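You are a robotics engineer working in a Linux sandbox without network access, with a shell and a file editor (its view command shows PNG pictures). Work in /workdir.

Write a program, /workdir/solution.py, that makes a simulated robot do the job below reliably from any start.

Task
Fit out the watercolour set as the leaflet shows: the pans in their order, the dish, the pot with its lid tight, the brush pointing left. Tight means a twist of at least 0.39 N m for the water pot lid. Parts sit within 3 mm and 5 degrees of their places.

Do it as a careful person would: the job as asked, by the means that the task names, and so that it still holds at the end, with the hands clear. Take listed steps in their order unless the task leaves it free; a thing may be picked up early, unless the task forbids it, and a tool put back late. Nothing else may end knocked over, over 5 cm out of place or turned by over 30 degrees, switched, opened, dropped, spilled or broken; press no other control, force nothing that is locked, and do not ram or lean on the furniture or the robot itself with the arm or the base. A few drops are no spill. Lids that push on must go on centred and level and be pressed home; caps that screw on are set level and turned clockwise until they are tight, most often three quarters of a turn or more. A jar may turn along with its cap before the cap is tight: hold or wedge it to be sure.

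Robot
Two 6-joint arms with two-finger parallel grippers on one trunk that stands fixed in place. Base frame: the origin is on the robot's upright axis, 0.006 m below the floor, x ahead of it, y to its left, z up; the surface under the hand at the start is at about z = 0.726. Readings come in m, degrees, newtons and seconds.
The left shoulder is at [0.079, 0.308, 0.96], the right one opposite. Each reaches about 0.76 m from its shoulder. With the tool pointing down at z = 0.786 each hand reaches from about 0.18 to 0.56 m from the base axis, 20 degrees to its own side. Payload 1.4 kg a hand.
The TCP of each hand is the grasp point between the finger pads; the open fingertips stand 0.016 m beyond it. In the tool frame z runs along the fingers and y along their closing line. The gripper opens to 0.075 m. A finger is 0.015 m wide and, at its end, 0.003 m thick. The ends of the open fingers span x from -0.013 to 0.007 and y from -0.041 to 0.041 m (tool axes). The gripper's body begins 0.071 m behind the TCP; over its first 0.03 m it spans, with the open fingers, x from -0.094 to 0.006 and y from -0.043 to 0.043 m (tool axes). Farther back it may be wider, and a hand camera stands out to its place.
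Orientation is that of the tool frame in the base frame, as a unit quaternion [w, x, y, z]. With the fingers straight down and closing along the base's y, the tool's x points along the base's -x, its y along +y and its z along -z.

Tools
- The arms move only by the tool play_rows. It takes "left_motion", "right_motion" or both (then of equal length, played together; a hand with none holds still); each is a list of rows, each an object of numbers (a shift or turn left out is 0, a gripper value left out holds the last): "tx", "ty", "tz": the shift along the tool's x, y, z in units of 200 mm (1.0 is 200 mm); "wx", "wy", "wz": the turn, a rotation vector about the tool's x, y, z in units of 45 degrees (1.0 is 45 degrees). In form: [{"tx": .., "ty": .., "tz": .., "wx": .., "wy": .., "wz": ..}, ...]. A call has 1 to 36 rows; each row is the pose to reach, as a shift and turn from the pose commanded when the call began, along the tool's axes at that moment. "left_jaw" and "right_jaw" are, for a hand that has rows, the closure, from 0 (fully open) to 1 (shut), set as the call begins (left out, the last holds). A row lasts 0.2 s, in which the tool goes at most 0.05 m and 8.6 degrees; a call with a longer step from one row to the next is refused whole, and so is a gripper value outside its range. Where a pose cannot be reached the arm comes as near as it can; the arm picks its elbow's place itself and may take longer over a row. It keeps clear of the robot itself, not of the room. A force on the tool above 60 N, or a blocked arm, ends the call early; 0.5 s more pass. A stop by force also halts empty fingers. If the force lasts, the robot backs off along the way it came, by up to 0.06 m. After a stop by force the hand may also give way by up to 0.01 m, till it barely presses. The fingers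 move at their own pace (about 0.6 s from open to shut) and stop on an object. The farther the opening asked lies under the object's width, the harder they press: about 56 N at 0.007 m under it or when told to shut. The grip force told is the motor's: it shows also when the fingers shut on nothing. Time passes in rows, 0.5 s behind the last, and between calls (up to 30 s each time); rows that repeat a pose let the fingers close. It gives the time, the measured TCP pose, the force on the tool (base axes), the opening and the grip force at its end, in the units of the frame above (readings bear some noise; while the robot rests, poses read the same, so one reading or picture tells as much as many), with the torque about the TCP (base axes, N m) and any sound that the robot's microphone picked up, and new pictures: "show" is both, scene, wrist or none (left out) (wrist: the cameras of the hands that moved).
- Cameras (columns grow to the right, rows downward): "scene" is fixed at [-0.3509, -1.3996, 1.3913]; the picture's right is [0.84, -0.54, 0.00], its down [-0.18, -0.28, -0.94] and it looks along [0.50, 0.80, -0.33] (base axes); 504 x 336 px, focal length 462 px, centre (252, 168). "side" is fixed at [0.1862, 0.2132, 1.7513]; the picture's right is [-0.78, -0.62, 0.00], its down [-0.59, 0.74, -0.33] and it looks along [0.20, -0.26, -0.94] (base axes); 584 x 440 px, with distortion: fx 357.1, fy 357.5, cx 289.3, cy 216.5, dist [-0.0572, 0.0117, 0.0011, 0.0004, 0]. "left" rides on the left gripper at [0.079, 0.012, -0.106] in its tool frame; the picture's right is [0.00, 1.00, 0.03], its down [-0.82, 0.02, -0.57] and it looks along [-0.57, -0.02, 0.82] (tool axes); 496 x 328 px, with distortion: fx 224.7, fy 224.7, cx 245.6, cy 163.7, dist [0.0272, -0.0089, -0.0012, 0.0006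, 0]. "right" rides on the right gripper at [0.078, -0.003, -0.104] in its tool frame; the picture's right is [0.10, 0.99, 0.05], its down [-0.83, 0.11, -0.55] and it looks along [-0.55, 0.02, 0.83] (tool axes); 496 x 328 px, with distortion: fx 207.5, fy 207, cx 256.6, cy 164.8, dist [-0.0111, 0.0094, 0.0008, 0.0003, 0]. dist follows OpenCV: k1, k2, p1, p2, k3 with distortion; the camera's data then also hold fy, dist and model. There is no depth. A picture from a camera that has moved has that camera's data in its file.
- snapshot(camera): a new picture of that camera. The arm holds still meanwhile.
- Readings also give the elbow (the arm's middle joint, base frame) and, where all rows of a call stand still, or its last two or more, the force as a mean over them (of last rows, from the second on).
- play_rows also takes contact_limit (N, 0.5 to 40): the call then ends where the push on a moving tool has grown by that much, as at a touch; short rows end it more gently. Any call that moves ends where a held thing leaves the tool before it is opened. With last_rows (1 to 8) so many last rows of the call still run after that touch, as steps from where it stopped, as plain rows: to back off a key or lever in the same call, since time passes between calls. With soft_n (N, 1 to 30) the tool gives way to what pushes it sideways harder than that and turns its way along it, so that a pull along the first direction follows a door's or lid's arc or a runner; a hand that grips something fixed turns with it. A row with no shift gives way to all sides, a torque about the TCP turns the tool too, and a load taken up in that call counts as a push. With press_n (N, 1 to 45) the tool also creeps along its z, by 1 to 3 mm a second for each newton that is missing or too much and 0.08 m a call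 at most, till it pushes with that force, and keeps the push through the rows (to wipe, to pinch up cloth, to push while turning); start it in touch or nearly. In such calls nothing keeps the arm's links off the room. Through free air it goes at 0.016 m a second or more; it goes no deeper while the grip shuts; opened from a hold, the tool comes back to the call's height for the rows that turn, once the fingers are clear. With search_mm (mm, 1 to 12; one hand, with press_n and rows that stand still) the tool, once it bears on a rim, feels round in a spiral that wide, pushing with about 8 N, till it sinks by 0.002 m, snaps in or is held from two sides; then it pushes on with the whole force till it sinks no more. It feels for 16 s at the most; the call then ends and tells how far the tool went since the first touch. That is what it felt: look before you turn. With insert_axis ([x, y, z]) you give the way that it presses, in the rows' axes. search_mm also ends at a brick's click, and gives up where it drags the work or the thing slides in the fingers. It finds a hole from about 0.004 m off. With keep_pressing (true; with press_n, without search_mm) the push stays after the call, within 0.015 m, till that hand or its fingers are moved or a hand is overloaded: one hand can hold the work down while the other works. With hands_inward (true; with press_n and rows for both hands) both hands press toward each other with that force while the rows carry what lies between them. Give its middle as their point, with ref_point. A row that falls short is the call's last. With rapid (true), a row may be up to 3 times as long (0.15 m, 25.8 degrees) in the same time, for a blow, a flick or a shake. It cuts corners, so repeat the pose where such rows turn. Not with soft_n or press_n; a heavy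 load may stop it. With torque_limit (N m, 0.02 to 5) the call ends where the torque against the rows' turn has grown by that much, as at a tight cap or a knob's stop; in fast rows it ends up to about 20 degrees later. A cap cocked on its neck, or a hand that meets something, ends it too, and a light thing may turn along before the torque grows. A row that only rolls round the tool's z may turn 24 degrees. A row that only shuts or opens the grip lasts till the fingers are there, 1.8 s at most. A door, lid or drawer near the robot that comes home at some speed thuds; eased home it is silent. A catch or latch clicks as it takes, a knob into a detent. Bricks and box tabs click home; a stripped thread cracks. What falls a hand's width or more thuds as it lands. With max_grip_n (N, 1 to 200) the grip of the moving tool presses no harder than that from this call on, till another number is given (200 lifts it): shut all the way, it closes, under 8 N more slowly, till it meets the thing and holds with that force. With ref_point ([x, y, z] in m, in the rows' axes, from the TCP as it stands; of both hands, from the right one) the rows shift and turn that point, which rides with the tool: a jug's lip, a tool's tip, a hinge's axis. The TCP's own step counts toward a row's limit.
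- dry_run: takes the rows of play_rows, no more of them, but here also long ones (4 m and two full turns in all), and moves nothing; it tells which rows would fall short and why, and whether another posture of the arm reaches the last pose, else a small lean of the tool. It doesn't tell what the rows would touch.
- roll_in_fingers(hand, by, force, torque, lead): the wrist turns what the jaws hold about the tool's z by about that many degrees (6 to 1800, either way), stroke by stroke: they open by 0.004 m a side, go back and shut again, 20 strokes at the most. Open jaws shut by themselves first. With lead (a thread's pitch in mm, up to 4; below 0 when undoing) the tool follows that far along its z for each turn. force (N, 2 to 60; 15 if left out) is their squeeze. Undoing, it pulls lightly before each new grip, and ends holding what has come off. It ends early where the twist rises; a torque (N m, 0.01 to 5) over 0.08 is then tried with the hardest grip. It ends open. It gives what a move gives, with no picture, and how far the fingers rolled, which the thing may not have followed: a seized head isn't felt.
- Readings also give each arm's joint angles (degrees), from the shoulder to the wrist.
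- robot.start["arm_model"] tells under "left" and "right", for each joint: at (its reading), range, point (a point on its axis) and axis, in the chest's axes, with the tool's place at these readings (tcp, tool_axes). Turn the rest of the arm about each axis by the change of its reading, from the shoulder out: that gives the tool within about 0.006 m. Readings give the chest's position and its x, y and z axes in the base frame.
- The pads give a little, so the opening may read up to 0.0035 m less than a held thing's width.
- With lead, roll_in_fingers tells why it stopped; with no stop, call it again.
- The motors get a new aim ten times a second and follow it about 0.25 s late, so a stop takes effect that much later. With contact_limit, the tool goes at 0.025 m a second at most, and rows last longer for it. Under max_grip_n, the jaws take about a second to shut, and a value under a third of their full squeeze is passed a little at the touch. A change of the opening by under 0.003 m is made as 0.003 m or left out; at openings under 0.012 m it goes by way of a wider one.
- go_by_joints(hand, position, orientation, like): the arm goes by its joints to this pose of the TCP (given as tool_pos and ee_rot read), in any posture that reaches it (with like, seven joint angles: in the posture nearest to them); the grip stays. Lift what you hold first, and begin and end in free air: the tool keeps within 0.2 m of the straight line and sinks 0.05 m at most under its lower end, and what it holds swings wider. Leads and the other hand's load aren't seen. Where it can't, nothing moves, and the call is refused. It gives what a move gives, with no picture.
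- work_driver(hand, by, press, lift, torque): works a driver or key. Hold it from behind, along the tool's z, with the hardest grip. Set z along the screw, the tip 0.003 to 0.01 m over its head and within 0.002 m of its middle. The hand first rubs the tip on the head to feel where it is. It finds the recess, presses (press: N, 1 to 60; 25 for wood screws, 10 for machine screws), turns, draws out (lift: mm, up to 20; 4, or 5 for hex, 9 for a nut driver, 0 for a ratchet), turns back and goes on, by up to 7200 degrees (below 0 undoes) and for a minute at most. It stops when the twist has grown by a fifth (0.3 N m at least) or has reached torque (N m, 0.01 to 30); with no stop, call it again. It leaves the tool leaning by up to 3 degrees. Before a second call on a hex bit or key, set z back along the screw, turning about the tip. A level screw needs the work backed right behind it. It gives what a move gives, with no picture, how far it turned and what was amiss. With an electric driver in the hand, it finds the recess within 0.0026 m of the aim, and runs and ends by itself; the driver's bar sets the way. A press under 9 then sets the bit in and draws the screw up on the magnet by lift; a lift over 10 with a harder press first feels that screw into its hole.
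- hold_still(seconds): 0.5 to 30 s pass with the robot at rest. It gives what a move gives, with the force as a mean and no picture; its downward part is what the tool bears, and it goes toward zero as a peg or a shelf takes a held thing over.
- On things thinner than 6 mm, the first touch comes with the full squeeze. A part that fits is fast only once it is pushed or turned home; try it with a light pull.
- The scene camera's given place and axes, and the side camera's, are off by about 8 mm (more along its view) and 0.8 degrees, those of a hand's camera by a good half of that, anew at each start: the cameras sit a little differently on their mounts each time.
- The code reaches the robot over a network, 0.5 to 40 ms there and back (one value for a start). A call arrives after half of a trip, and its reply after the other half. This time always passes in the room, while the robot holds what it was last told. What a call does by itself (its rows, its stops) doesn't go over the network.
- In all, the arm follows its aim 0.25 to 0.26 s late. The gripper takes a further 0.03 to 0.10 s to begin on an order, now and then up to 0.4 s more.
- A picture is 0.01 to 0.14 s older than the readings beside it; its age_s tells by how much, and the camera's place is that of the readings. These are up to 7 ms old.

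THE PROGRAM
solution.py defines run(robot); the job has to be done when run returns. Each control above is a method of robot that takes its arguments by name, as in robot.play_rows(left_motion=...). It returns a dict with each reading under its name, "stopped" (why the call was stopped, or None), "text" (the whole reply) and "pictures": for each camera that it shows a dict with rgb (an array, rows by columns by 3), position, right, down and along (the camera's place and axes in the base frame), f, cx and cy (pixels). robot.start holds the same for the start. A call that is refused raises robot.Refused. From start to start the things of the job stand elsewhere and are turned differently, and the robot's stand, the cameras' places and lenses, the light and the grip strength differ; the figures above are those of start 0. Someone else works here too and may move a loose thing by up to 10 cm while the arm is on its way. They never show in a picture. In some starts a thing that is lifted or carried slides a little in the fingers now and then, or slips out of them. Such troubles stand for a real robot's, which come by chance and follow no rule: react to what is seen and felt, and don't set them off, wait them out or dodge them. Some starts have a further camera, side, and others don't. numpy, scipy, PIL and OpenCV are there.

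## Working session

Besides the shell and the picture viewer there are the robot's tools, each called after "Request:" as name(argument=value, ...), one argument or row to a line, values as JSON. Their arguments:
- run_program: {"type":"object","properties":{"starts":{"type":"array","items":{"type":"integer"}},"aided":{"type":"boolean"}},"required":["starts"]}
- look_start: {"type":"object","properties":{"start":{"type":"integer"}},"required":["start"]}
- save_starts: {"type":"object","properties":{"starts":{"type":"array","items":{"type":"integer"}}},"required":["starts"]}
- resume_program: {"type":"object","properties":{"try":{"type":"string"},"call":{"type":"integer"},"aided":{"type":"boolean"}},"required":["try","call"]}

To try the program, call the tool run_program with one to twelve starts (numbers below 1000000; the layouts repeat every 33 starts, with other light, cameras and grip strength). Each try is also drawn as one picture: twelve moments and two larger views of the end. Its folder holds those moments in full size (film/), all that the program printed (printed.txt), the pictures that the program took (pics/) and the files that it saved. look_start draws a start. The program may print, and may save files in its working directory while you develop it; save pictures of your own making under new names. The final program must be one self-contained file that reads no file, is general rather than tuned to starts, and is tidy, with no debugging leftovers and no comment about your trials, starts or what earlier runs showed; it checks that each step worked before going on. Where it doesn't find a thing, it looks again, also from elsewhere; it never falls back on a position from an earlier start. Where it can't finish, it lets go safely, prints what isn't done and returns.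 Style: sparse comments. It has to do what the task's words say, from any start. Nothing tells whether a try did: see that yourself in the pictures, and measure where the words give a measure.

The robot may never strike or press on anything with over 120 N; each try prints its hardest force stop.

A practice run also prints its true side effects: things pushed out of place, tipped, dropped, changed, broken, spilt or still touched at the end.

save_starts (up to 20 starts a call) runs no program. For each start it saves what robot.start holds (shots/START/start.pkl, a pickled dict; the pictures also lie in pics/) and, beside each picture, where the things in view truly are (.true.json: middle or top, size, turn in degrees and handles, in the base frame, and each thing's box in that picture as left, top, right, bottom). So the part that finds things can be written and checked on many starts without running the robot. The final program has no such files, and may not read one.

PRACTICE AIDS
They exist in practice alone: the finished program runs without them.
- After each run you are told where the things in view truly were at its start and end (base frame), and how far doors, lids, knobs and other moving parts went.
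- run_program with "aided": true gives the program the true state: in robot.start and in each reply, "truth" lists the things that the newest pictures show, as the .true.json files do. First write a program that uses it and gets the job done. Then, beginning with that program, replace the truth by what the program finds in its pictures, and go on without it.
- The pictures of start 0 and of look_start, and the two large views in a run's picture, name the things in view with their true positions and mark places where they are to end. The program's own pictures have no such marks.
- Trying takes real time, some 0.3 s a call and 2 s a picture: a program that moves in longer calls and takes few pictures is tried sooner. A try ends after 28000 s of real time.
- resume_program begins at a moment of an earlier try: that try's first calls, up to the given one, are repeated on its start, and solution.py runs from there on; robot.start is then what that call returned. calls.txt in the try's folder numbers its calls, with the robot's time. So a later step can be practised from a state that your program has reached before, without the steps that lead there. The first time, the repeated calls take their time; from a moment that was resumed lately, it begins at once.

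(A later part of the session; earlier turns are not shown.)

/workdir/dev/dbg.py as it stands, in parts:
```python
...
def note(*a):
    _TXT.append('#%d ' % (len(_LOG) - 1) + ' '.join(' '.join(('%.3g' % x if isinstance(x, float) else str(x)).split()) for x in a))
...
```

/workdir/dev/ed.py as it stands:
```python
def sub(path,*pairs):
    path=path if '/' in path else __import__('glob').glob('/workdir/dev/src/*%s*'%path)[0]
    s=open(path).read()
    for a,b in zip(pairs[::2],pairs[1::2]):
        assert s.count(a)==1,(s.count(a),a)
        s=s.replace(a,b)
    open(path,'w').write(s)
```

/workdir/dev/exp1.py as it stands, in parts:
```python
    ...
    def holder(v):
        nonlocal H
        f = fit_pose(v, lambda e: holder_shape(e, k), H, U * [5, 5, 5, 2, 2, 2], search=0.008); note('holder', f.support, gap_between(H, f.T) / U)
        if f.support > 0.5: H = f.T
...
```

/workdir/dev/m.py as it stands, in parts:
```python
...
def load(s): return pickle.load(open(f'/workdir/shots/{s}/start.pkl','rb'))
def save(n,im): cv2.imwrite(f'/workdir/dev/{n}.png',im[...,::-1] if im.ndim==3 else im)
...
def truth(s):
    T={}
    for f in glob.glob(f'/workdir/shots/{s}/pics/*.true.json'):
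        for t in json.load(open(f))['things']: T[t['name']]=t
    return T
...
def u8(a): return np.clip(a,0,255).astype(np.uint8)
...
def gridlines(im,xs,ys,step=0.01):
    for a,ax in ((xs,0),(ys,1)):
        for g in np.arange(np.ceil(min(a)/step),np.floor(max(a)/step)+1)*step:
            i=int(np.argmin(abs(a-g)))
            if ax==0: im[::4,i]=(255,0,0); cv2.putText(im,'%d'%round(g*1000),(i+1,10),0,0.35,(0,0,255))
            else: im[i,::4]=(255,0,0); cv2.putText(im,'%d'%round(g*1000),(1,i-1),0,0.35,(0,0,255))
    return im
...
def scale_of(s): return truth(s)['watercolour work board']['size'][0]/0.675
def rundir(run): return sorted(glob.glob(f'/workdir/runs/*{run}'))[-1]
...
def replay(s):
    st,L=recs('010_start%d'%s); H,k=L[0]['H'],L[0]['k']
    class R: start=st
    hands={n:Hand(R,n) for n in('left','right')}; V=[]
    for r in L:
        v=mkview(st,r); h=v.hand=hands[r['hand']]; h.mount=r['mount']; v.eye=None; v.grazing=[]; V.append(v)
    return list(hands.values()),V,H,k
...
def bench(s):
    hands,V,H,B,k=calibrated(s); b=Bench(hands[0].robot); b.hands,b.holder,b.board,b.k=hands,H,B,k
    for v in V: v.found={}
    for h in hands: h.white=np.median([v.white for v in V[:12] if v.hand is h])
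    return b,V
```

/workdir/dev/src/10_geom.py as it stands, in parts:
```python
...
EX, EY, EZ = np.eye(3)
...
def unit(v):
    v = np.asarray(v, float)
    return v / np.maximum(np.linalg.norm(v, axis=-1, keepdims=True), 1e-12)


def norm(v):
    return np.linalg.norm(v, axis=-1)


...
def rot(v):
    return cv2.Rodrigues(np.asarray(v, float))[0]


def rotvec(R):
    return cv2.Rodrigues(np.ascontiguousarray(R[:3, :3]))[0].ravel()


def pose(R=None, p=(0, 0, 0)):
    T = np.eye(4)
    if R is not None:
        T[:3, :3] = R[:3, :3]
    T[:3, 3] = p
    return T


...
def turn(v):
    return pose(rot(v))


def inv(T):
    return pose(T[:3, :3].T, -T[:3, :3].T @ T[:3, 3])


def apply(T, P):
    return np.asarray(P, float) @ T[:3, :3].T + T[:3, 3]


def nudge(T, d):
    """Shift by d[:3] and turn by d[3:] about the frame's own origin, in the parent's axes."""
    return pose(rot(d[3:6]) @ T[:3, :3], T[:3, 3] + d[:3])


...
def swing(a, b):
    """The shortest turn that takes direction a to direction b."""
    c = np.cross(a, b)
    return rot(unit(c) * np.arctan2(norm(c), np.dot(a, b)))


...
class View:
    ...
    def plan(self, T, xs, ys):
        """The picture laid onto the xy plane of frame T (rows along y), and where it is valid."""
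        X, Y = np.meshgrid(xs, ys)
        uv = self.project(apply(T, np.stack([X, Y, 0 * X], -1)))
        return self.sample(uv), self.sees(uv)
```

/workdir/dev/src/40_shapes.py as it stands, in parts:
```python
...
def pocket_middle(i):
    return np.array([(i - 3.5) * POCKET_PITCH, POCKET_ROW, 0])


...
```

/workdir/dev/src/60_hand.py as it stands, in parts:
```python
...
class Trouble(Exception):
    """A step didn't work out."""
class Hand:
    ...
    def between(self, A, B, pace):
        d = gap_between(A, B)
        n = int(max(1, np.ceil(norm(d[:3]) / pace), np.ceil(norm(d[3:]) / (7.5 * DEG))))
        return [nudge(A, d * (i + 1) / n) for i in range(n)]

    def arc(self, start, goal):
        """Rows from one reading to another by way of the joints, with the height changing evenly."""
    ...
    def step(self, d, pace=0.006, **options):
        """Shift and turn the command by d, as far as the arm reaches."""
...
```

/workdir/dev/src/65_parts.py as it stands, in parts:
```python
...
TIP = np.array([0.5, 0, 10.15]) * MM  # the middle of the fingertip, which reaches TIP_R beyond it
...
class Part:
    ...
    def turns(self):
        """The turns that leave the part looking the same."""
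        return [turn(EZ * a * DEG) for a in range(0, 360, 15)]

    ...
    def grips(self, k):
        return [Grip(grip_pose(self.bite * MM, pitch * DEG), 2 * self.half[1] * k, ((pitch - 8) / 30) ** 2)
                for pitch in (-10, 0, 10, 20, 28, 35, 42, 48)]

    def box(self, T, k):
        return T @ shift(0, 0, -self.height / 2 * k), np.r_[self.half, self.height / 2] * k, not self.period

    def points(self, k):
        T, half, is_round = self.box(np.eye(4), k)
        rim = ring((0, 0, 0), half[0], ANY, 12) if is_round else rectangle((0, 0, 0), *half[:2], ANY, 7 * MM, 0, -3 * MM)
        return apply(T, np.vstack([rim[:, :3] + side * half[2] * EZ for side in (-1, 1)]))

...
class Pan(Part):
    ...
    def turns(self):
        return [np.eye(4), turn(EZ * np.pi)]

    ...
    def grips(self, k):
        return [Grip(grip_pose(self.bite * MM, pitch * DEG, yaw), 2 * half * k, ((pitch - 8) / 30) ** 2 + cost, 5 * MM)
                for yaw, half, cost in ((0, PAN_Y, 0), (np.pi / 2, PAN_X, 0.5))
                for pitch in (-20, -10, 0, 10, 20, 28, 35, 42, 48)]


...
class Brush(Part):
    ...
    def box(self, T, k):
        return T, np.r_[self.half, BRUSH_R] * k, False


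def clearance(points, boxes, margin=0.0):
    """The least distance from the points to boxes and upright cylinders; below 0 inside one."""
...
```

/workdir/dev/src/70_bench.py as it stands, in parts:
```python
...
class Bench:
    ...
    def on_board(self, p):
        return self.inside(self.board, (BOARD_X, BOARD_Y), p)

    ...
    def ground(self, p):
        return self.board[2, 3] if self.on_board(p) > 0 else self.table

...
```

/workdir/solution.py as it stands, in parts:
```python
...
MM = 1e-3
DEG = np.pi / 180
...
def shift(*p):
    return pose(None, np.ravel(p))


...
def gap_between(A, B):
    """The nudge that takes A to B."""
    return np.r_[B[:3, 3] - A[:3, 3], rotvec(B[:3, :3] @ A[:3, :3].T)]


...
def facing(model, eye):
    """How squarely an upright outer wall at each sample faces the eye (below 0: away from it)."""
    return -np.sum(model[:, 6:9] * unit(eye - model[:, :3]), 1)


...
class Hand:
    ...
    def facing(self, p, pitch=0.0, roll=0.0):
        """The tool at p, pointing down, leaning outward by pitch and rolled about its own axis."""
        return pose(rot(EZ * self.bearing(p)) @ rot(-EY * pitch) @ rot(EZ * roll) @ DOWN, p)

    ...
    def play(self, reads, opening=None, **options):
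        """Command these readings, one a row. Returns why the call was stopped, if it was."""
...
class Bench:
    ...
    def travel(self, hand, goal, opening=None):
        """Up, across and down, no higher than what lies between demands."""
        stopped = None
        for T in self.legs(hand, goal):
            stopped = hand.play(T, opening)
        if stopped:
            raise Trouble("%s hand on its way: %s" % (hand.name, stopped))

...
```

Request:
run_program(
  starts=[33,35,36],
  aided=true,
)

```text
start 33: the program ran to its end; ended at 141 s after 131 calls; force stops 0; side effects: none; picture: runs/012_start33/film.png
truly, at the start (base frame, m): walnut paint holder middle [0.452, -0.096, 0.752], turned -30.0 degrees; yellow paint pan middle [0.483, 0.063, 0.742], turned -14.0 degrees; orange paint pan middle [0.331, 0.147, 0.733], turned -95.0 degrees; red paint pan middle [0.659, 0.109, 0.742], turned 133.0 degrees; purple paint pan middle [0.641, 0.049, 0.742], turned 85.0 degrees; blue paint pan middle [0.552, 0.119, 0.742], turned 126.0 degrees; green paint pan middle [0.567, 0.055, 0.742], turned 85.0 degrees; brown paint pan middle [0.344, 0.085, 0.733], turned 156.0 degrees; black paint pan middle [0.559, 0.182, 0.742], turned 38.0 degrees; mixing dish middle [0.415, -0.289, 0.741], turned -68.0 degrees; water pot middle [0.386, -0.424, 0.75], turned -176.0 degrees; red paint brush middle [0.638, -0.337, 0.749], turned 85.0 degrees; water pot lid middle [0.546, -0.369, 0.741], turned 166.0 degrees; watercolour work board middle [0.561, -0.112, 0.738], turned -95.0 degrees
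truly, at the end (base frame, m): walnut paint holder middle [0.452, -0.096, 0.752], turned -30.0 degrees; yellow paint pan middle [0.483, 0.063, 0.742], turned -14.0 degrees; orange paint pan middle [0.331, 0.147, 0.733], turned -95.0 degrees; red paint pan middle [0.659, 0.109, 0.742], turned 133.0 degrees; purple paint pan middle [0.641, 0.049, 0.742], turned 85.0 degrees; blue paint pan middle [0.552, 0.119, 0.742], turned 126.0 degrees; green paint pan middle [0.567, 0.055, 0.742], turned 85.0 degrees; brown paint pan middle [0.344, 0.085, 0.733], turned 156.0 degrees; black paint pan middle [0.559, 0.182, 0.742], turned 38.0 degrees; mixing dish middle [0.415, -0.289, 0.741], turned -68.0 degrees; water pot middle [0.386, -0.424, 0.75], turned -176.0 degrees; red paint brush middle [0.638, -0.337, 0.749], turned 85.0 degrees; water pot lid middle [0.546, -0.369, 0.741], turned 166.0 degrees; watercolour work board middle [0.561, -0.112, 0.738], turned -95.0 degrees; watercolour leaflet middle [0.783, -0.265, 0.857], turned -96.0 degrees

start 35: the program ran to its end; ended at 163 s after 171 calls; force stops 0; side effects: none; picture: runs/012_start35/film.png
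truly, at the start (base frame, m): walnut paint holder middle [0.442, -0.15, 0.754], turned 168.0 degrees; yellow paint pan middle [0.621, 0.227, 0.74], turned -167.0 degrees; orange paint pan middle [0.516, 0.247, 0.735], turned -76.0 degrees; red paint pan middle [0.567, 0.12, 0.744], turned -14.0 degrees; purple paint pan middle [0.673, 0.094, 0.744], turned 90.0 degrees; blue paint pan middle [0.693, 0.044, 0.744], turned 134.0 degrees; green paint pan middle [0.528, 0.074, 0.744], turned 161.0 degrees; brown paint pan middle [0.626, 0.121, 0.744], turned 159.0 degrees; black paint pan middle [0.583, 0.048, 0.744], turned 170.0 degrees; mixing dish middle [0.389, -0.326, 0.742], turned 179.0 degrees; water pot middle [0.409, -0.401, 0.761], turned -54.0 degrees; red paint brush middle [0.628, -0.366, 0.752], turned 78.0 degrees; water pot lid middle [0.52, -0.362, 0.743], turned -36.0 degrees; watercolour work board middle [0.577, -0.124, 0.74], turned -102.0 degrees
truly, at the end (base frame, m): walnut paint holder middle [0.442, -0.15, 0.754], turned 168.0 degrees; yellow paint pan middle [0.621, 0.227, 0.74], turned -167.0 degrees; orange paint pan middle [0.516, 0.247, 0.735], turned -76.0 degrees; red paint pan middle [0.567, 0.12, 0.744], turned -14.0 degrees; purple paint pan middle [0.673, 0.094, 0.744], turned 90.0 degrees; blue paint pan middle [0.693, 0.044, 0.744], turned 134.0 degrees; green paint pan middle [0.528, 0.074, 0.744], turned 161.0 degrees; brown paint pan middle [0.626, 0.121, 0.744], turned 159.0 degrees; black paint pan middle [0.583, 0.048, 0.744], turned 170.0 degrees; mixing dish middle [0.389, -0.326, 0.742], turned 179.0 degrees; water pot middle [0.409, -0.401, 0.761], turned -54.0 degrees; red paint brush middle [0.628, -0.366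, 0.752], turned 78.0 degrees; water pot lid middle [0.52, -0.362, 0.743], turned -36.0 degrees; watercolour work board middle [0.577, -0.124, 0.74], turned -102.0 degrees; watercolour leaflet middle [0.805, -0.229, 0.858], turned -103.0 degrees

start 36: the program ran to its end; ended at 157 s after 152 calls; force stops 0; side effects: none; picture: runs/012_start36/film.png
truly, at the start (base frame, m): walnut paint holder middle [0.447, -0.086, 0.745], turned -180.0 degrees; yellow paint pan middle [0.632, 0.231, 0.735], turned 78.0 degrees; orange paint pan middle [0.502, 0.294, 0.726], turned 90.0 degrees; red paint pan middle [0.716, 0.198, 0.735], turned 64.0 degrees; purple paint pan middle [0.672, 0.065, 0.735], turned -131.0 degrees; blue paint pan middle [0.579, 0.158, 0.735], turned 107.0 degrees; green paint pan middle [0.514, 0.097, 0.735], turned 118.0 degrees; brown paint pan middle [0.508, 0.166, 0.735], turned -122.0 degrees; black paint pan middle [0.589, 0.106, 0.735], turned -137.0 degrees; mixing dish middle [0.404, -0.247, 0.736], turned 113.0 degrees; water pot middle [0.398, -0.365, 0.751], turned -120.0 degrees; red paint brush middle [0.594, -0.312, 0.743], turned -104.0 degrees; water pot lid middle [0.511, -0.32, 0.734], turned 129.0 degrees; watercolour work board middle [0.551, -0.075, 0.731], turned -104.0 degrees; small blue t-shirt middle [0.513, -0.55, 0.754], its own corners (two of the hem, then the upper outer ends) [[0.447, -0.533, 0.721], [0.502, -0.546, 0.721], [0.519, -0.648, 0.721], [0.476, -0.456, 0.725]], the middle of its top edge [0.601, -0.577, 0.721], 21% lying open; watercolour leaflet middle [0.775, -0.177, 0.851], turned -105.0 degrees
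truly, at the end (base frame, m): walnut paint holder middle [0.447, -0.086, 0.745], turned -180.0 degrees; yellow paint pan middle [0.632, 0.231, 0.735], turned 78.0 degrees; orange paint pan middle [0.502, 0.294, 0.726], turned 90.0 degrees; red paint pan middle [0.716, 0.198, 0.735], turned 64.0 degrees; purple paint pan middle [0.672, 0.065, 0.735], turned -131.0 degrees; blue paint pan middle [0.579, 0.158, 0.735], turned 107.0 degrees; green paint pan middle [0.514, 0.097, 0.735], turned 118.0 degrees; brown paint pan middle [0.508, 0.166, 0.735], turned -122.0 degrees; black paint pan middle [0.589, 0.106, 0.735], turned -137.0 degrees; mixing dish middle [0.404, -0.247, 0.736], turned 113.0 degrees; water pot middle [0.398, -0.365, 0.751], turned -120.0 degrees; red paint brush middle [0.594, -0.312, 0.743], turned -104.0 degrees; water pot lid middle [0.511, -0.32, 0.734], turned 129.0 degrees; watercolour work board middle [0.551, -0.075, 0.731], turned -104.0 degrees; watercolour leaflet middle [0.775, -0.177, 0.851], turned -105.0 degrees; gift crate middle [0.564, 0.21, 0.585], turned -104.0 degrees
```

```bash
cd /workdir/dev && cat > t.py <<'EOF'
from m import *
for s in (33,35,36):
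    D={}
    for l in open(rundir('_start%d'%s)+'/notes.txt'):
        w=l.replace('[',' ').replace(']',' ').split()
        if len(w)==15: D.setdefault(w[1],[]).append([float(x) for x in w[2:]])
    for t,a in D.items(): a=np.array(a); print(s,t,'mean',a.mean(0)[:3].round(2),'std',a.std(0)[:6].round(2),a[:,-1].min())
EOF
python3 t.py
```

```text
33 dither mean [-0.45 -0.93 -1.21] std [0.72 0.38 0.62 0.07 0.11 0.03] 0.927
33 hold mean [ 0.43 -0.73 -1.56] std [0.01 0.01 0.02 0.01 0.01 0.01] 0.935
33 fast mean [ 2.94 -0.35  1.53] std [0.53 0.47 0.67 0.12 0.14 0.14] 0.938
33 slow mean [ 3.1  -0.42  1.57] std [0.62 0.55 0.76 0.11 0.2  0.13] 0.922
33 down mean [-0.59 -0.48  1.72] std [0.36 0.44 0.34 0.14 0.14 0.16] 0.919
35 dither mean [-0.22 -0.79 -0.8 ] std [0.84 0.51 0.9  0.11 0.18 0.06] 0.967
35 hold mean [-1.04 -1.8  -1.85] std [0.01 0.01 0.01 0.01 0.   0.  ] 0.988
35 fast mean [ 2.06 -0.62  1.56] std [0.79 0.39 0.76 0.12 0.22 0.11] 0.955
35 slow mean [ 2.48 -0.88  1.44] std [0.85 0.33 0.47 0.12 0.18 0.09] 0.967
35 down mean [-1.07 -0.8   1.68] std [0.6  0.44 0.75 0.2  0.09 0.14] 0.973
36 dither mean [-1.6  -0.04 -1.61] std [0.97 0.63 1.38 0.11 0.22 0.1 ] 0.945
36 hold mean [-2.25 -0.68 -3.84] std [0.01 0.01 0.04 0.01 0.02 0.01] 0.957
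36 fast mean [2.47 0.64 0.73] std [0.73 0.84 0.95 0.1  0.14 0.12] 0.968
36 slow mean [1.31 0.92 0.95] std [0.62 0.54 0.4  0.14 0.13 0.08] 0.962
36 down mean [-1.71 -0.27  1.53] std [0.92 0.63 0.89 0.16 0.12 0.12] 0.962
```

```bash
cd /workdir/dev && cat > exp3.py <<'EOF'
def run(robot):
    b = Bench(robot); h = b.hands[1]; rng = np.random.default_rng(0)
    b.travel(h, h.facing((0.48,-0.3,0.86), 10*DEG))
    C0 = h.command
    J = lambda: np.array(h.reply['right_joint angles'])[[0,1,3,4,5,6]]
    for name, opt in (('plain', {}), ('soft', dict(soft_n=30)), ('limit', dict(contact_limit=40))):
        for i in range(6):
            h.play([shift(0,0,z*MM)@C0 for z in (12,12,12,8,4,0,0,0)], **opt); note(name, 'same', gap_between(C0, h.reading)[:3]/MM, J())
        for ax in (0,2):
            out = []
            for i in range(30):
                h.play([shift(-np.eye(3)[ax]*0.25*MM*i)@C0]*2, **opt); out.append(np.r_[gap_between(C0, h.reading)[:3]/MM, J()])
            out = np.array(out)
            for c, n in ((0,'x'),(2,'z'),(4,'j2'),(5,'j3'),(6,'j4')): note(name, ax, n, (out[:,c]-out[0,c]*(c>2)).round(1))
    note(h.reply['text'])
EOF
cat src/*.py exp3.py dbg.py > ../solution.py
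```

```text
(no output)
```

Request:
run_program(
  starts=[35],
  aided=true,
)

```text
start 35: the program ran to its end; ended at 211 s after 199 calls; force stops 0; side effects: none; picture: runs/013_start35/film.png
truly, at the start (base frame, m): walnut paint holder middle [0.442, -0.15, 0.754], turned 168.0 degrees; yellow paint pan middle [0.621, 0.227, 0.74], turned -167.0 degrees; orange paint pan middle [0.516, 0.247, 0.735], turned -76.0 degrees; red paint pan middle [0.567, 0.12, 0.744], turned -14.0 degrees; purple paint pan middle [0.673, 0.094, 0.744], turned 90.0 degrees; blue paint pan middle [0.693, 0.044, 0.744], turned 134.0 degrees; green paint pan middle [0.528, 0.074, 0.744], turned 161.0 degrees; brown paint pan middle [0.626, 0.121, 0.744], turned 159.0 degrees; black paint pan middle [0.583, 0.048, 0.744], turned 170.0 degrees; mixing dish middle [0.389, -0.326, 0.742], turned 179.0 degrees; water pot middle [0.409, -0.401, 0.761], turned -54.0 degrees; red paint brush middle [0.628, -0.366, 0.752], turned 78.0 degrees; water pot lid middle [0.52, -0.362, 0.743], turned -36.0 degrees; watercolour work board middle [0.577, -0.124, 0.74], turned -102.0 degrees
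truly, at the end (base frame, m): walnut paint holder middle [0.442, -0.15, 0.754], turned 168.0 degrees; yellow paint pan middle [0.621, 0.227, 0.74], turned -167.0 degrees; orange paint pan middle [0.516, 0.247, 0.735], turned -76.0 degrees; red paint pan middle [0.567, 0.12, 0.744], turned -14.0 degrees; purple paint pan middle [0.673, 0.094, 0.744], turned 90.0 degrees; blue paint pan middle [0.693, 0.044, 0.744], turned 134.0 degrees; green paint pan middle [0.528, 0.074, 0.744], turned 161.0 degrees; brown paint pan middle [0.626, 0.121, 0.744], turned 159.0 degrees; black paint pan middle [0.583, 0.048, 0.744], turned 170.0 degrees; mixing dish middle [0.389, -0.326, 0.742], turned 179.0 degrees; water pot middle [0.409, -0.401, 0.761], turned -54.0 degrees; red paint brush middle [0.628, -0.366, 0.752], turned 78.0 degrees; water pot lid middle [0.52, -0.362, 0.743], turned -36.0 degrees; watercolour work board middle [0.577, -0.124, 0.74], turned -102.0 degrees; watercolour leaflet middle [0.805, -0.229, 0.858], turned -103.0 degrees; small blue t-shirt middle [0.554, -0.6, 0.763], its own corners (two of the hem, then the upper outer ends) [[0.487, -0.585, 0.73], [0.542, -0.596, 0.73], [0.563, -0.698, 0.73], [0.514, -0.508, 0.734]], the middle of its top edge [0.643, -0.624, 0.73], 21% lying open
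```

```bash
cd /workdir/dev && cat ../runs/013_start35/notes.txt
```

```text
#-1 plain same [-0.2 0.1 3.2] [ 0. 36.8 81.7 51.6 90. 0.6]
#-1 plain same [-0.1 0.6 3. ] [ 0. 36.8 81.7 51.6 90. 0.6]
#-1 plain same [-0.3 -0.2 2.7] [-0.1 36.8 81.8 51.5 90. 0.6]
#-1 plain same [ 0.1 -0.2 2. ] [-0.1 36.8 81.8 51.4 90. 0.6]
#-1 plain same [ 0.3 -0. 2. ] [ 0. 36.9 81.7 51.5 90. 0.6]
#-1 plain same [0. 0.5 2.8] [ 0. 36.9 81.6 51.7 90. 0.6]
#-1 plain 0 x [ 0. -0.6 -1.5 -1.5 -1.5 -1.5 -1.5 -2.7 -2.6 -2.6 -4.1 -4.1 -4.1 -4.1 -4.2 -4.2 -4.5 -4.5 -4.5 -5.4 -5.4 -5.4 -5.4 -6.2 -6.2 -6.2 -7.2 -7.2 -7.2 -7.7]
#-1 plain 0 z [ 2.8 2.2 0.9 0.6 0.6 0.6 0.6 -0.7 -0.6 -0.6 -1.5 -1.5 -1.5 -1.5 -2.2 -2.2 -2.1 -2.1 -2.1 -2.9 -2.8 -2.8 -2.8 -2.6 -2.6 -2.6 -3.2 -3.2 -3.2 -3.3]
#-1 plain 0 j2 [ 0. -0.1 -0.1 -0.1 -0.1 -0.1 -0.1 -0.1 -0.1 -0.1 -0.2 -0.2 -0.2 -0.2 -0.2 -0.2 -0.2 -0.2 -0.2 -0.3 -0.3 -0.4 -0.4 -0.6 -0.6 -0.6 -0.7 -0.7 -0.7 -0.8]
#-1 plain 0 j3 [0. 0.2 0.5 0.6 0.6 0.6 0.6 1. 1. 1. 1.3 1.3 1.3 1.3 1.5 1.5 1.6 1.6 1.6 1.8 1.9 1.9 1.9 2.2 2.2 2.2 2.5 2.5 2.5 2.7]
#-1 plain 0 j4 [ 0. -0.1 -0.3 -0.4 -0.4 -0.4 -0.4 -0.6 -0.6 -0.6 -0.6 -0.6 -0.6 -0.6 -0.8 -0.8 -0.8 -0.8 -0.8 -1. -1. -1. -1. -1.1 -1.1 -1.1 -1.3 -1.3 -1.3 -1.3]
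#-1 plain 2 x [1.8 1.7 1.7 3. 3. 3. 3. 3.4 3.4 2.6 2.3 2.3 2.3 2.3 2.3 2.3 2.3 2.3 2.3 2. 2. 2. 2. 2. 2. 1.6 1.6 1.6 1.6 1.6]
#-1 plain 2 z [-0.2 -0.2 -0.2 -0.9 -0.9 -0.9 -0.9 -0.7 -0.6 -1.2 -1.5 -1.5 -1.5 -1.4 -1.4 -1.4 -1.4 -1.4 -1.4 -3. -3.1 -3.1 -3.1 -3.1 -3.1 -4.3 -4.3 -4.3 -4.3 -4.3]
#-1 plain 2 j2 [0. 0. 0. 0.3 0.3 0.3 0.3 0.3 0.3 0.3 0.3 0.4 0.4 0.4 0.4 0.4 0.4 0.4 0.4 0.6 0.6 0.6 0.6 0.6 0.6 0.7 0.7 0.7 0.7 0.7]
#-1 plain 2 j3 [ 0. 0. 0. -0.4 -0.4 -0.4 -0.4 -0.6 -0.6 -0.4 -0.4 -0.4 -0.4 -0.4 -0.4 -0.4 -0.4 -0.4 -0.4 -0.4 -0.4 -0.4 -0.4 -0.4 -0.4 -0.4 -0.4 -0.4 -0.4 -0.4]
#-1 plain 2 j4 [0. 0.1 0.1 0.1 0.1 0.1 0.1 0.2 0.2 0.2 0.2 0.2 0.2 0.2 0.2 0.2 0.2 0.2 0.2 0.2 0.2 0.2 0.2 0.2 0.2 0.1 0.1 0.1 0.1 0.1]
#-1 soft same [1.8 0.6 3.1] [ 0. 37.3 80.8 52.1 90. 0.6]
#-1 soft same [1.7 0.5 2.3] [ 0. 37.3 81. 51.8 90. 0.6]
#-1 soft same [2.3 0.4 2.7] [ 0. 37.3 81. 51.8 90.1 0.6]
#-1 soft same [2.1 0.3 2.9] [ 0. 37.2 81. 51.9 90. 0.6]
#-1 soft same [2.5 0.4 2.8] [ 0. 37.3 81. 51.8 90. 0.6]
#-1 soft same [1.3 0.6 2.1] [ 0. 37.2 81.2 51.8 90.1 0.6]
#-1 soft 0 x [ 1.3 1.3 1.3 1.3 1.3 1.3 0.3 0.3 0.3 0.3 0.3 -0.9 -0.9 -0.9 -0.9 -0.9 -2. -2. -2. -2.8 -2.8 -3.1 -3.1 -3.5 -3.5 -3.8 -3.8 -3.9 -3.9 -3.9]
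#-1 soft 0 z [ 2.1 2.1 2.1 2.1 2.1 2.1 0.5 0.6 0.6 0.6 0.6 -0.4 -0.4 -0.4 -0.4 -0.4 -1.3 -1.3 -1.3 -2.6 -2.6 -2.5 -2.5 -2.1 -2.1 -2.1 -2.1 -2. -2. -2. ]
#-1 soft 0 j2 [ 0. 0. 0. 0. 0. 0. 0. 0. 0. 0. 0. -0.1 -0.1 -0.1 -0.1 -0.1 -0.1 -0.1 -0.1 -0.2 -0.2 -0.3 -0.3 -0.4 -0.4 -0.5 -0.5 -0.5 -0.5 -0.5]
#-1 soft 0 j3 [0. 0. 0. 0. 0. 0. 0.4 0.4 0.4 0.4 0.4 0.8 0.8 0.8 0.8 0.8 1. 1. 1. 1.4 1.4 1.6 1.6 1.7 1.7 1.8 1.8 1.9 1.9 1.9]
#-1 soft 0 j4 [ 0. 0. 0. 0. 0. 0. -0.3 -0.3 -0.3 -0.3 -0.3 -0.4 -0.4 -0.4 -0.4 -0.4 -0.6 -0.6 -0.6 -0.8 -0.8 -0.9 -0.9 -0.9 -0.9 -0.9 -0.9 -0.9 -0.9 -0.9]
#-1 soft 2 x [5. 4.8 4.8 4.8 4.8 4.8 4.4 4.7 4.7 4.7 5. 5. 5. 5. 5. 4.9 4.9 4.9 4.9 4.9 4.2 4.2 4.2 4.2 4.2 4.2 4.3 4.3 4.3 4.5]
#-1 soft 2 z [ 1. 1. 0.9 0.9 0.9 0.9 -0.7 -0.6 -0.6 -0.6 -1.4 -1.4 -1.4 -1.4 -1.4 -1.6 -1.6 -1.6 -1.6 -1.6 -2.4 -2.4 -2.4 -2.4 -2.4 -3.4 -3.4 -3.4 -3.4 -4. ]
#-1 soft 2 j2 [0. 0. 0. 0. 0. 0. 0.2 0.3 0.3 0.3 0.4 0.4 0.4 0.4 0.4 0.4 0.4 0.4 0.4 0.4 0.5 0.5 0.5 0.5 0.5 0.6 0.6 0.6 0.6 0.7]
#-1 soft 2 j3 [ 0. 0. 0. 0. 0. 0. 0. -0.1 -0.1 -0.1 -0.1 -0.1 -0.1 -0.1 -0.1 -0.1 -0.1 -0.1 -0.1 -0.1 0. 0. 0. 0. 0. 0.1 0.1 0.1 0.1 0.1]
#-1 soft 2 j4 [ 0. 0.1 0.1 0.1 0.1 0.1 0.1 0.1 0.1 0.1 0.1 0.1 0.1 0.1 0.1 0. 0. 0. 0. 0. 0. 0. 0. 0. 0. -0.1 -0.1 -0.1 -0.1 -0.2]
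#-1 limit same [5.6 0.5 3.6] [ 0. 37.9 79.7 52.4 90. 0.6]
#-1 limit same [4.8 0.6 2.8] [ 0.1 37.8 80. 52.2 90. 0.6]
#-1 limit same [4.4 0.4 2.8] [ 0. 37.8 80. 52.3 90. 0.6]
#-1 limit same [4.3 1.1 2.6] [ 0.1 37.8 80.1 52.2 90.1 0.6]
#-1 limit same [4.3 0.7 2.3] [ 0.1 37.8 80.2 52.1 90.1 0.6]
#-1 limit same [4.7 0.1 3. ] [ 0. 37.8 80. 52.3 90. 0.6]
#-1 limit 0 x [ 4.8 4.8 4.8 4.8 3.9 3.9 3.1 2.7 2.7 2. 2.1 2.2 1.7 1.7 1.7 0.5 0.5 0.5 0.5 0.1 -0.2 -0.2 -0.2 -0.2 -1.1 -1. -1. -1. -1. -1.9]
#-1 limit 0 z [ 3. 3. 3. 3. 1.7 1.7 1.3 1.1 1.1 -0.2 0. 0. -0.5 -0.5 -0.5 -1.5 -1.5 -1.5 -1.5 -1.6 -1.6 -1.6 -1.6 -1.6 -1.5 -1.5 -1.5 -1.5 -1.5 -1.1]
#-1 limit 0 j2 [ 0. 0. 0. 0. 0. 0. 0. -0.1 -0.1 -0.1 -0.1 -0.1 -0.1 -0.1 -0.1 -0.1 -0.1 -0.1 -0.1 -0.2 -0.3 -0.3 -0.3 -0.3 -0.5 -0.5 -0.5 -0.5 -0.5 -0.7]
#-1 limit 0 j3 [0. 0. 0. 0. 0.3 0.3 0.5 0.6 0.6 0.9 0.9 0.9 1. 1. 1. 1.3 1.3 1.3 1.3 1.4 1.6 1.6 1.6 1.6 2. 2. 2. 2. 2. 2.2]
#-1 limit 0 j4 [ 0. 0. 0. 0. -0.2 -0.2 -0.2 -0.2 -0.2 -0.4 -0.4 -0.4 -0.4 -0.4 -0.4 -0.5 -0.5 -0.5 -0.5 -0.6 -0.7 -0.7 -0.7 -0.7 -0.9 -0.9 -0.9 -0.9 -0.9 -0.9]
#-1 limit 2 x [7.8 7.6 8.1 8. 8. 8. 7.8 7.7 7.7 7.7 8. 7.9 7.9 7.9 7.9 7.9 7.9 7.9 7.9 7.9 7.9 7.9 7.9 7.2 7.2 7. 7. 7. 7.3 7.3]
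#-1 limit 2 z [ 1.1 1.1 1. 0.9 0.9 0.9 0.2 0.1 0.1 0.1 -1.1 -1.5 -1.5 -1.5 -1.5 -1.5 -1.5 -1.5 -1.5 -1.5 -1.5 -1.5 -1.5 -1.9 -1.9 -2.6 -2.6 -2.6 -3.1 -3.1]
#-1 limit 2 j2 [0. 0. 0.1 0.1 0.1 0.1 0.2 0.2 0.2 0.2 0.4 0.4 0.4 0.4 0.4 0.4 0.4 0.4 0.4 0.4 0.4 0.4 0.4 0.5 0.5 0.5 0.5 0.5 0.6 0.6]
#-1 limit 2 j3 [ 0. 0. -0.2 -0.2 -0.2 -0.2 -0.2 -0.2 -0.2 -0.2 -0.2 -0.2 -0.2 -0.2 -0.2 -0.2 -0.2 -0.2 -0.2 -0.2 -0.2 -0.2 -0.2 -0.2 -0.2 0. 0. 0. 0. 0. ]
#-1 limit 2 j4 [ 0. 0. 0.2 0.2 0.1 0.1 0.1 0.1 0.1 0.1 0.1 0.1 0.1 0.1 0.1 0.1 0.1 0.1 0.1 0.1 0.1 0.1 0.1 0.1 0.1 0. 0. 0. -0.1 -0.1]
#-1 time: 210.9 left_tool_pos: [0.2949, 0.4033, 0.9561] left_ee_rot: [-0.006, -0.005, 1.0, 0.002] left_contact_force: [0.7, 0.2, -0.2] left_ft_torque: [-0.01, -0.01, 0.0] left_finger_gap: 0.0749 left_finger_force: 0.1 left_joint angles: [-20.1, 6.3, 0.0, 103.5, 70.7, 90.5, -19.6] left_elbow: [0.1061, 0.3171, 1.2219] right_tool_pos: [0.4873, -0.2992, 0.8569] right_ee_rot: [0.087, 0.004, 0.996, 0.0] right_contact_force: [-1.4, -0.2, 1.8] right_ft_torque: [-0.02, 0.06, -0.06] right_finger_gap: 0.0749 right_finger_force: 0.1 right_joint angles: [0.1, 38.7, 0.0, 80.0, 51.3, 90.0, 0.5] right_elbow: [0.245, -0.3002, 1.1659] right joints allow a turn about the tool's z of: [120.0, -120.0] chest position: [-0.0001, 0.0, 0.96] chest axes: [[1.0, 0.0, 0.0], [0.0, 1.0, 0.0], [0.0, 0.0, 1.0]]
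#-1 real time 130 cpu 0.571
```

```bash
cd /workdir/dev && cat > t.py <<'EOF'
from m import *
P={}
for s in range(20):
    T=truth(s); b=T['watercolour work board']; B=pose(rot(EZ*(b['yaw']+90)*DEG),b['centre'])
    for n,t in T.items():
        if 'size' in t: P.setdefault('pan' if 'pan' in n else n,[]).append(np.r_[apply(inv(B),t['centre'])*1000,t['tilt']])
for n,a in P.items(): print(n,len(a),np.min(a,0).round(),np.max(a,0).round())
b,V=bench(1)
xs=np.arange(-0.5,0.4,0.002); ys=np.arange(-0.75,0.75,0.002); A=0;N=0
for v in V:
    im,ok=v.plan(b.board@shift(0,0,-0.0088),xs,ys); A=A+im*ok[...,None]/v.white*230; N=N+ok
im=u8(A/(N[...,None]+1e-6)).copy(); gridlines(im,xs,ys,0.1); save('a',im)
EOF
python3 t.py
```

```text
walnut paint holder 20 [-154.  -77.   12.    0.] [-14.  40.  15.   4.]
pan 160 [-282.  121.   -5.    0.] [102. 405.   5.  20.]
mixing dish 20 [-142. -255.    2.    0.] [ -48. -189.    6.   16.]
water pot 20 [-267. -372.   12.    0.] [ -48. -288.   22.    0.]
red paint brush 20 [  96. -234.   11.    0.] [ 105. -217.   13.    0.]
water pot lid 20 [ -22. -295.    3.    0.] [  56. -214.    4.    0.]
watercolour work board 20 [-0. -0.  0.  0.] [0. 0. 0. 0.]
watercolour leaflet 7 [ 232. -111.  111.    0.] [255. -45. 120.   0.]
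```

View /workdir/dev/a.png

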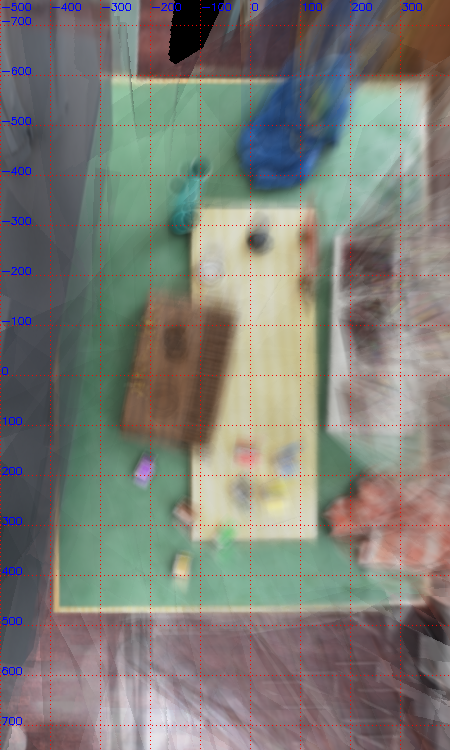

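```bash
cd /workdir/dev && python3 - <<'EOF'
from ed import sub
sub('hand','''            steps = [inv(self.command) @ read for read in reads[first:first + 36]]
            rows = [dict(zip(("tx", "ty", "tz", "wx", "wy", "wz"),
                             np.r_[D[:3, 3] / 0.2, rotvec(D) / (45 * DEG)].tolist())) for D in steps]
            self.reply = self.robot.play_rows(**{self.name + "_motion": rows}, **options)
            self.command = pose(squared(self.command @ steps[-1]), apply(self.command, steps[-1][:3, 3]))
''','''            steps = [np.round(gap_between(np.eye(4), inv(self.command) @ read) / ROW_UNITS, 3)
                     for read in reads[first:first + 36]]
            rows = [dict(zip(("tx", "ty", "tz", "wx", "wy", "wz"), step.tolist())) for step in steps]
            self.reply = self.robot.play_rows(**{self.name + "_motion": rows}, **options)
            self.command = self.command @ nudge(np.eye(4), steps[-1] * ROW_UNITS)
''','OPEN = 0.075\n','OPEN = 0.075\nROW_UNITS = np.repeat([0.2, 45 * DEG], 3)\n',
'self.carried, self.hold, self.white = [], None, 230.0','self.carried, self.white = {}, 230.0')
sub('geom','''def squared(R):''','''def spread(mm, degrees):
    return np.r_[np.ones(3) * mm * MM, np.ones(3) * degrees * DEG]


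def squared(R):''','''def slope(T):''','''def levelled(T):
    return pose(swing(T[:3, 2], EZ) @ T[:3, :3], T[:3, 3])


def slope(T):''')
sub('bench','''[apply(inv(hand.T) @ p.T, p.points(self.k)) for p in hand.carried])''','''[apply(T, part.points(self.k)) for part, T in hand.carried.items()])''',
'''        stopped = None
        for T in self.legs(hand, goal):
            stopped = hand.play(T, opening)
        if stopped:
            raise Trouble("%s hand on its way: %s" % (hand.name, stopped))

    def legs(self, hand, goal):
''','',
'''        yield hand.between(start, arc[0], 0.015) + arc + arc[-1:] + hand.between(arc[-1], end, 0.015) + [end] * 2
''','''        rows = hand.between(start, arc[0], 0.015) + arc + arc[-1:] + hand.between(arc[-1], end, 0.015) + [end] * 2
        stopped = hand.play(rows, opening)
        if stopped:
            raise Trouble("%s hand on its way: %s" % (hand.name, stopped))
''','hand.body(hand.gap)]','hand.body(opening or hand.gap)]')
sub('parts','''    period, tries, slack = 0.0, 6, 0.5
''','''    period, tries, lean = 0.0, 6, 0.0
''','period, tries, slack = np.pi, 24, 0.4','period, tries, lean = np.pi, 24, 1.0','period, slack = 2 * np.pi, 0.7','period = 2 * np.pi',
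'BRUSH_R, 15.0, 7.0, 4.0, (19.5,','BRUSH_R, 15.0, 9.0, 7.0, (20.0,')
EOF
cat > src/80_plan.py <<'EOF'
# ---------------------------------------------------------------- choosing grips

HAND_OVER = 1.5  # what it costs to put a part down on the way and take it anew


class Planner(Bench):
    def effort(self, hand, tool, opening, boxes, care):
        """How awkward it is to work with the tool in this pose; infinite if it can't be done."""
        room = hand.room(tool)
        if room < 2 * DEG:
            return np.inf
        body = hand.body(opening)
        boxes = [box for box in boxes if norm(box[0][:3, 3] - tool[:3, 3]) < norm(box[1]) + 0.24]
        free = clearance(apply(tool, body), boxes, 0.08 * norm((body - TIP) * [1, 0, 1]))
        if free < -1.5 * MM:
            return np.inf
        sight = np.arccos(unit(tool[:3, :3] @ (hand.mount[:3, 3] - TIP))[2])
        return (max(1 - room / (14 * DEG), 0) ** 2 + 0.4 * max(1 - free / (1.5 * MM), 0) ** 2
                + (care * max(sight - 50 * DEG, 0) / (20 * DEG)) ** 2)

    def easiest(self, hand, part, grip, T, care=0.5):
        """The least effort, and the tool pose for it, with which the hand holds the part at T."""
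        boxes = self.boxes(part, *hand.carried)
        opening = grip.opening if care < 1 else grip.width + 4 * MM
        tools = [T @ S @ grip.T for S in part.turns()]
        return min(((self.effort(hand, tool, opening, boxes, care), tool) for tool in tools), key=lambda e: e[0])

    def target(self, part):
        """Where the part is let go over its seat."""
        return self.holder @ part.seat(self.k, -part.sunk(self.k))

    def free_spots(self, part):
        """Poses in which the part stands level and clear of all else, each with its cost."""
        boxes = self.boxes(part)[2:]
        radius = norm(part.half) * self.k if part.period else part.half[0] * self.k
        for x, y in itertools.product(np.arange(-0.275, 0.1, 0.03), np.arange(-0.27, 0.34, 0.03)):
            p = apply(self.board, (x, y, 0))
            p[2] = self.ground(p) + part.height * self.k
            free = clearance(p - EZ * (part.height - 10) * self.k, boxes) - radius
            if abs(self.on_board(p)) > radius + 0.012 and free > 0.018:
                yield shift(p), 0.3 * max(1 - free / 0.05, 0)

    def stopover(self, part, holds):
        """The cheapest spot to stand the part on that suits all these pairs of hand and grip."""
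        def handy(spot):
            return spot[1] + sum(20 * (norm(spot[0][:2, 3] - hand.chain.base[:2]) - 0.36
                                       - 0.2 * np.sin(slope(grip.T))) ** 2 for hand, grip in holds)

        best = np.inf, None
        for n, (spot, cost) in enumerate(sorted(self.free_spots(part), key=handy)):
            if n >= 8 and best[1] is not None:
                break
            for yaw in np.arange(0, part.period or 0.1, 22.5 * DEG):
                total, T = cost, spot @ turn(EZ * yaw)
                for hand, grip in holds:
                    total += self.easiest(hand, part, grip, T)[0] if total < best[0] else 0
                best = min(best, (total, T), key=lambda b: b[0])
        return best

    def plan(self, part):
        """Hand, grip and tool pose for taking the part, and a spot to stand it on if it can't go straight home."""
        holds = [(hand, grip) for hand in self.hands for grip in part.grips(self.k)]
        takes = [self.easiest(hand, part, grip, part.T) for hand, grip in holds]
        take = np.array([cost for cost, _ in takes]) + [grip.cost / 2 for _, grip in holds]
        put = np.array([self.easiest(hand, part, grip, self.target(part), 1)[0] + grip.cost / 2 for hand, grip in holds])
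        i = np.argmin(take + put)
        best = take[i] + put[i], i, None
        for i, j in itertools.product(np.argsort(take)[:3], np.argsort(put)[:3]):
            if take[i] + put[j] + HAND_OVER < best[0] - (0.6 if best[2] is not None else 0):
                cost, spot = self.stopover(part, [holds[i], holds[j]])
                best = min(best, (take[i] + put[j] + HAND_OVER + cost / 2, i, spot), key=lambda b: b[0])
        cost, i, spot = best
        if cost == np.inf:
            raise Trouble("no way to bring the %s to its place" % part.name)
        note('plan', part.name, cost, take[i], put[i], put.min(), holds[i][0].name, 'pitch', 180 - slope(holds[i][1].T) / DEG, 'width', holds[i][1].width * 1000, spot is not None and spot[:3, 3] * 1000)
        return *holds[i], takes[i][1], spot
EOF
python3 - <<'EOF'
from ed import sub
sub('parts','''    def seat(self, k, above=None):''','''    def sunk(self, k):
        """How deep in its seat the part is let go, with the fingertips clear of the holder."""
        return min(self.depth * k, self.height * k - (self.bite + 2) * MM)

    def seat(self, k, above=None):''',
'''    def mistakes(self, T, k):
        return [T, T @''','''    def sunk(self, k):
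        return self.depth * k - MM

    def mistakes(self, T, k):
        return [T, T @''',
'''    outline, check = staticmethod(lid_shape), staticmethod(looks_like_lid)
''','''    outline, check = staticmethod(lid_shape), staticmethod(looks_like_lid)

    def sunk(self, k):
        return self.depth * k
''')
sub('hand','''    def body(self, gap):''','''    @functools.lru_cache(64)
    def body(self, gap):''','camera = apply(self.mount, np','camera = apply(self.told_mount, np')
sub('geom','import itertools','import functools\nimport itertools')
EOF
cat > tplan.py <<'EOF'
from m import *
import m,time
def truebench(s):
    class R: start=load(s)
    b=Planner(R); T=truth(s); b.k=k=scale_of(s)*MM
    t=T['watercolour work board']; b.board=pose(rot(EZ*(t['yaw']+90)*DEG),(*t['centre'][:2],t['foot_top_z'][0]+8.8*k))
    t=T['walnut paint holder']; b.holder=pose(rot(EZ*t['yaw']*DEG),np.array(t['centre'])+EZ*3.7*k)
    for i,p in enumerate(b.parts):
        t=T[{'dish':'mixing dish','pot':'water pot','lid':'water pot lid','brush':'red paint brush'}.get(p.name) or p.paint+' paint pan']
        p.T=pose(rot(EZ*t['yaw']*DEG),np.array(t['centre'])+EZ*t['size'][2]/2*(p is not b.brush))
        if i<8: p.rim=pocket_middle(i)
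    return b
if __name__=='__main__':
  for s in range(int(sys.argv[1]),int(sys.argv[2])):
    b=truebench(s); t0=time.time(); out=[]
    def nt(*a): out.append('%s%d%s:%.1f%s'%(a[6][0],round(a[8]),'n' if 20<a[10]<30 else '',a[2],'>' if a[11] is not False else ' '))
    m.note=nt
    for p in b.parts:
        try:
            for _ in range(3):
                h,g,tool,spot=b.plan(p)
                if spot is None: break
                p.T=spot
        except Trouble: out.append('FAIL-%s '%p.name)
        p.T=b.holder@p.seat(b.k)
    print(s,''.join(out),'%.0fs'%(time.time()-t0),flush=True)
EOF
export OMP_NUM_THREADS=1; python3 tplan.py 0 10 > /tmp/a & python3 tplan.py 10 20 > /tmp/b; wait; cat /tmp/a /tmp/b
```

```text
0 l10:0.1 l10:0.1 l42:2.8>r0:0.1 l42n:3.1>r0:0.1 l20:0.5 l20n:2.1>r10:0.1 r20:0.4 l10:1.9>r20:0.5 r0:0.1 r10:0.0 r10:0.0 r10:0.0  5s
1 l20n:0.9 l0:0.1 l20:0.4 r0:0.1 r28:1.6 l28:1.1 r20n:1.3 l10:1.5>r0:0.1 r0:0.1 r10:0.0 r10:0.0 r10:0.0  5s
2 l28:2.0>r10:0.1 l10:1.5>r0:0.1 l20:1.7>r0:0.1 l42n:3.8>r0:0.1 FAIL-blue pan l20:1.7>r0:0.1 l28:1.4 l28:1.3 r0:0.1 r10:0.0 r10:0.0 r10:0.0  6s
3 l28n:2.5>r10:0.4 l10:1.6>r10:0.1 FAIL-red pan FAIL-purple pan l28:1.6 l20:0.9 l20:0.5 l20:1.6 r0:0.1 r10:0.0 r10:0.0 r10:0.0  5s
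4 l28:1.5 l20:0.8 l20n:1.3 l20:0.5 l10:0.1 l0:0.1 l0:0.1 l10:0.1 r0:0.1 r10:0.0 r10:0.0 r10:0.0  4s
5 l20:0.4 l10n:2.0>l0:0.1 l20:0.4 l0:0.1 l10:0.1 l10:0.1 l20:0.4 l20:0.5 l0:0.1 r20:0.3 r20:0.3 r10:0.1  4s
6 l10:3.0>r28:1.7 l10:2.4>r20:1.0 l28:2.3>r20:0.5 l10:1.6>r10:0.1 l20:1.7>r10:0.1 l10:1.5>r0:0.1 l20n:1.5 r10:0.6 r20:0.5 r0:0.1 r28:1.1 r10:0.1  6s
7 l28:1.3 l20:0.4 l10:0.2 l10:0.1 l0:0.1 l20:0.5 l20:0.4 l0:0.1 r0:0.1 r10:0.0 r0:0.3 r10:0.0  4s
8 l10:1.5>r0:0.1 r28:1.2 l10:1.5>r0:0.1 l10:1.5>r0:0.1 l20n:1.9>r0:0.1 r10:0.1 l10:0.8 l0:1.0 r0:0.1 r10:0.0 r10:0.0 r10:0.0  6s
9 l28:1.9>r0:0.1 l10:1.5>r0:0.1 l20:1.6>r0:0.1 l10:0.5 l20n:1.1 l35n:2.5>r10:0.1 l0:0.1 l35n:2.5>l0:0.1 r0:0.1 r20:0.3 r20:0.3 r10:0.2  6s
10 l0:0.1 l0:0.1 l10:0.1 l10:0.1 l20:0.5 l20:0.5 l28:1.5 l35:2.6 r0:0.3 r10:2.4>l28:1.1 r20:2.6>l28:1.2 r30:1.5  5s
11 l20n:1.0 l28n:2.0 l20n:1.2 l20n:1.2 l28n:2.3 l20n:1.8 l28n:2.0 l28n:2.3 l0:0.3 r20:0.3 r20:0.4 r10:0.3  4s
12 FAIL-yellow pan l28:1.4 l20:0.6 l20:0.5 l20:1.0 l28:1.5 l0:0.1 l0:0.1 r0:0.1 r10:0.0 r10:0.0 r10:0.0  4s
13 l35n:2.6>l0:0.1 l0:0.1 l10:0.4 l10:0.4 l28:1.3 l20:1.1 l10:1.5>r0:0.1 r10:0.1 r0:0.1 r10:0.0 r10:0.0 r10:0.0  5s
14 l0:0.1 l28:1.4 l10:0.2 l10:0.1 l28:1.4 l10:0.4 l20:0.5 l28:1.4 r0:0.1 r10:0.0 r10:0.0 r10:0.0  4s
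15 l0:0.1 l0:0.1 l0:0.1 l10:0.1 l10:0.2 l20:0.4 l28:1.2 l10:1.7>r0:0.2 r20:0.5 r10:0.0 r0:0.2 r10:0.0  4s
16 l10:0.1 l0:0.1 l0:0.1 l0:0.1 l0:0.1 l0:0.1 l10:0.1 l10:0.4 r0:0.1 r10:0.0 r0:0.2 r10:0.0  4s
17 l20n:0.9 l20n:1.3 l20n:1.3 r0:0.1 l42:2.9>r0:0.1 l20n:1.6 l28n:2.5 l20:1.9>r20:0.4 r0:0.1 r10:0.0 r10:0.0 r10:0.0  4s
18 l0:0.1 l0:0.1 l28n:2.1 l0:0.1 l10:0.1 l28n:2.3 l20:0.5 l20:0.6 r0:0.1 r0:0.2 r0:0.2 r10:0.1  4s
19 l20:0.5 l10:0.1 l10:0.1 l0:0.1 l0:0.1 l10:0.1 l10:0.1 l20:0.5 r0:0.1 r20:0.6 r20:0.7 r10:0.1  4s
```

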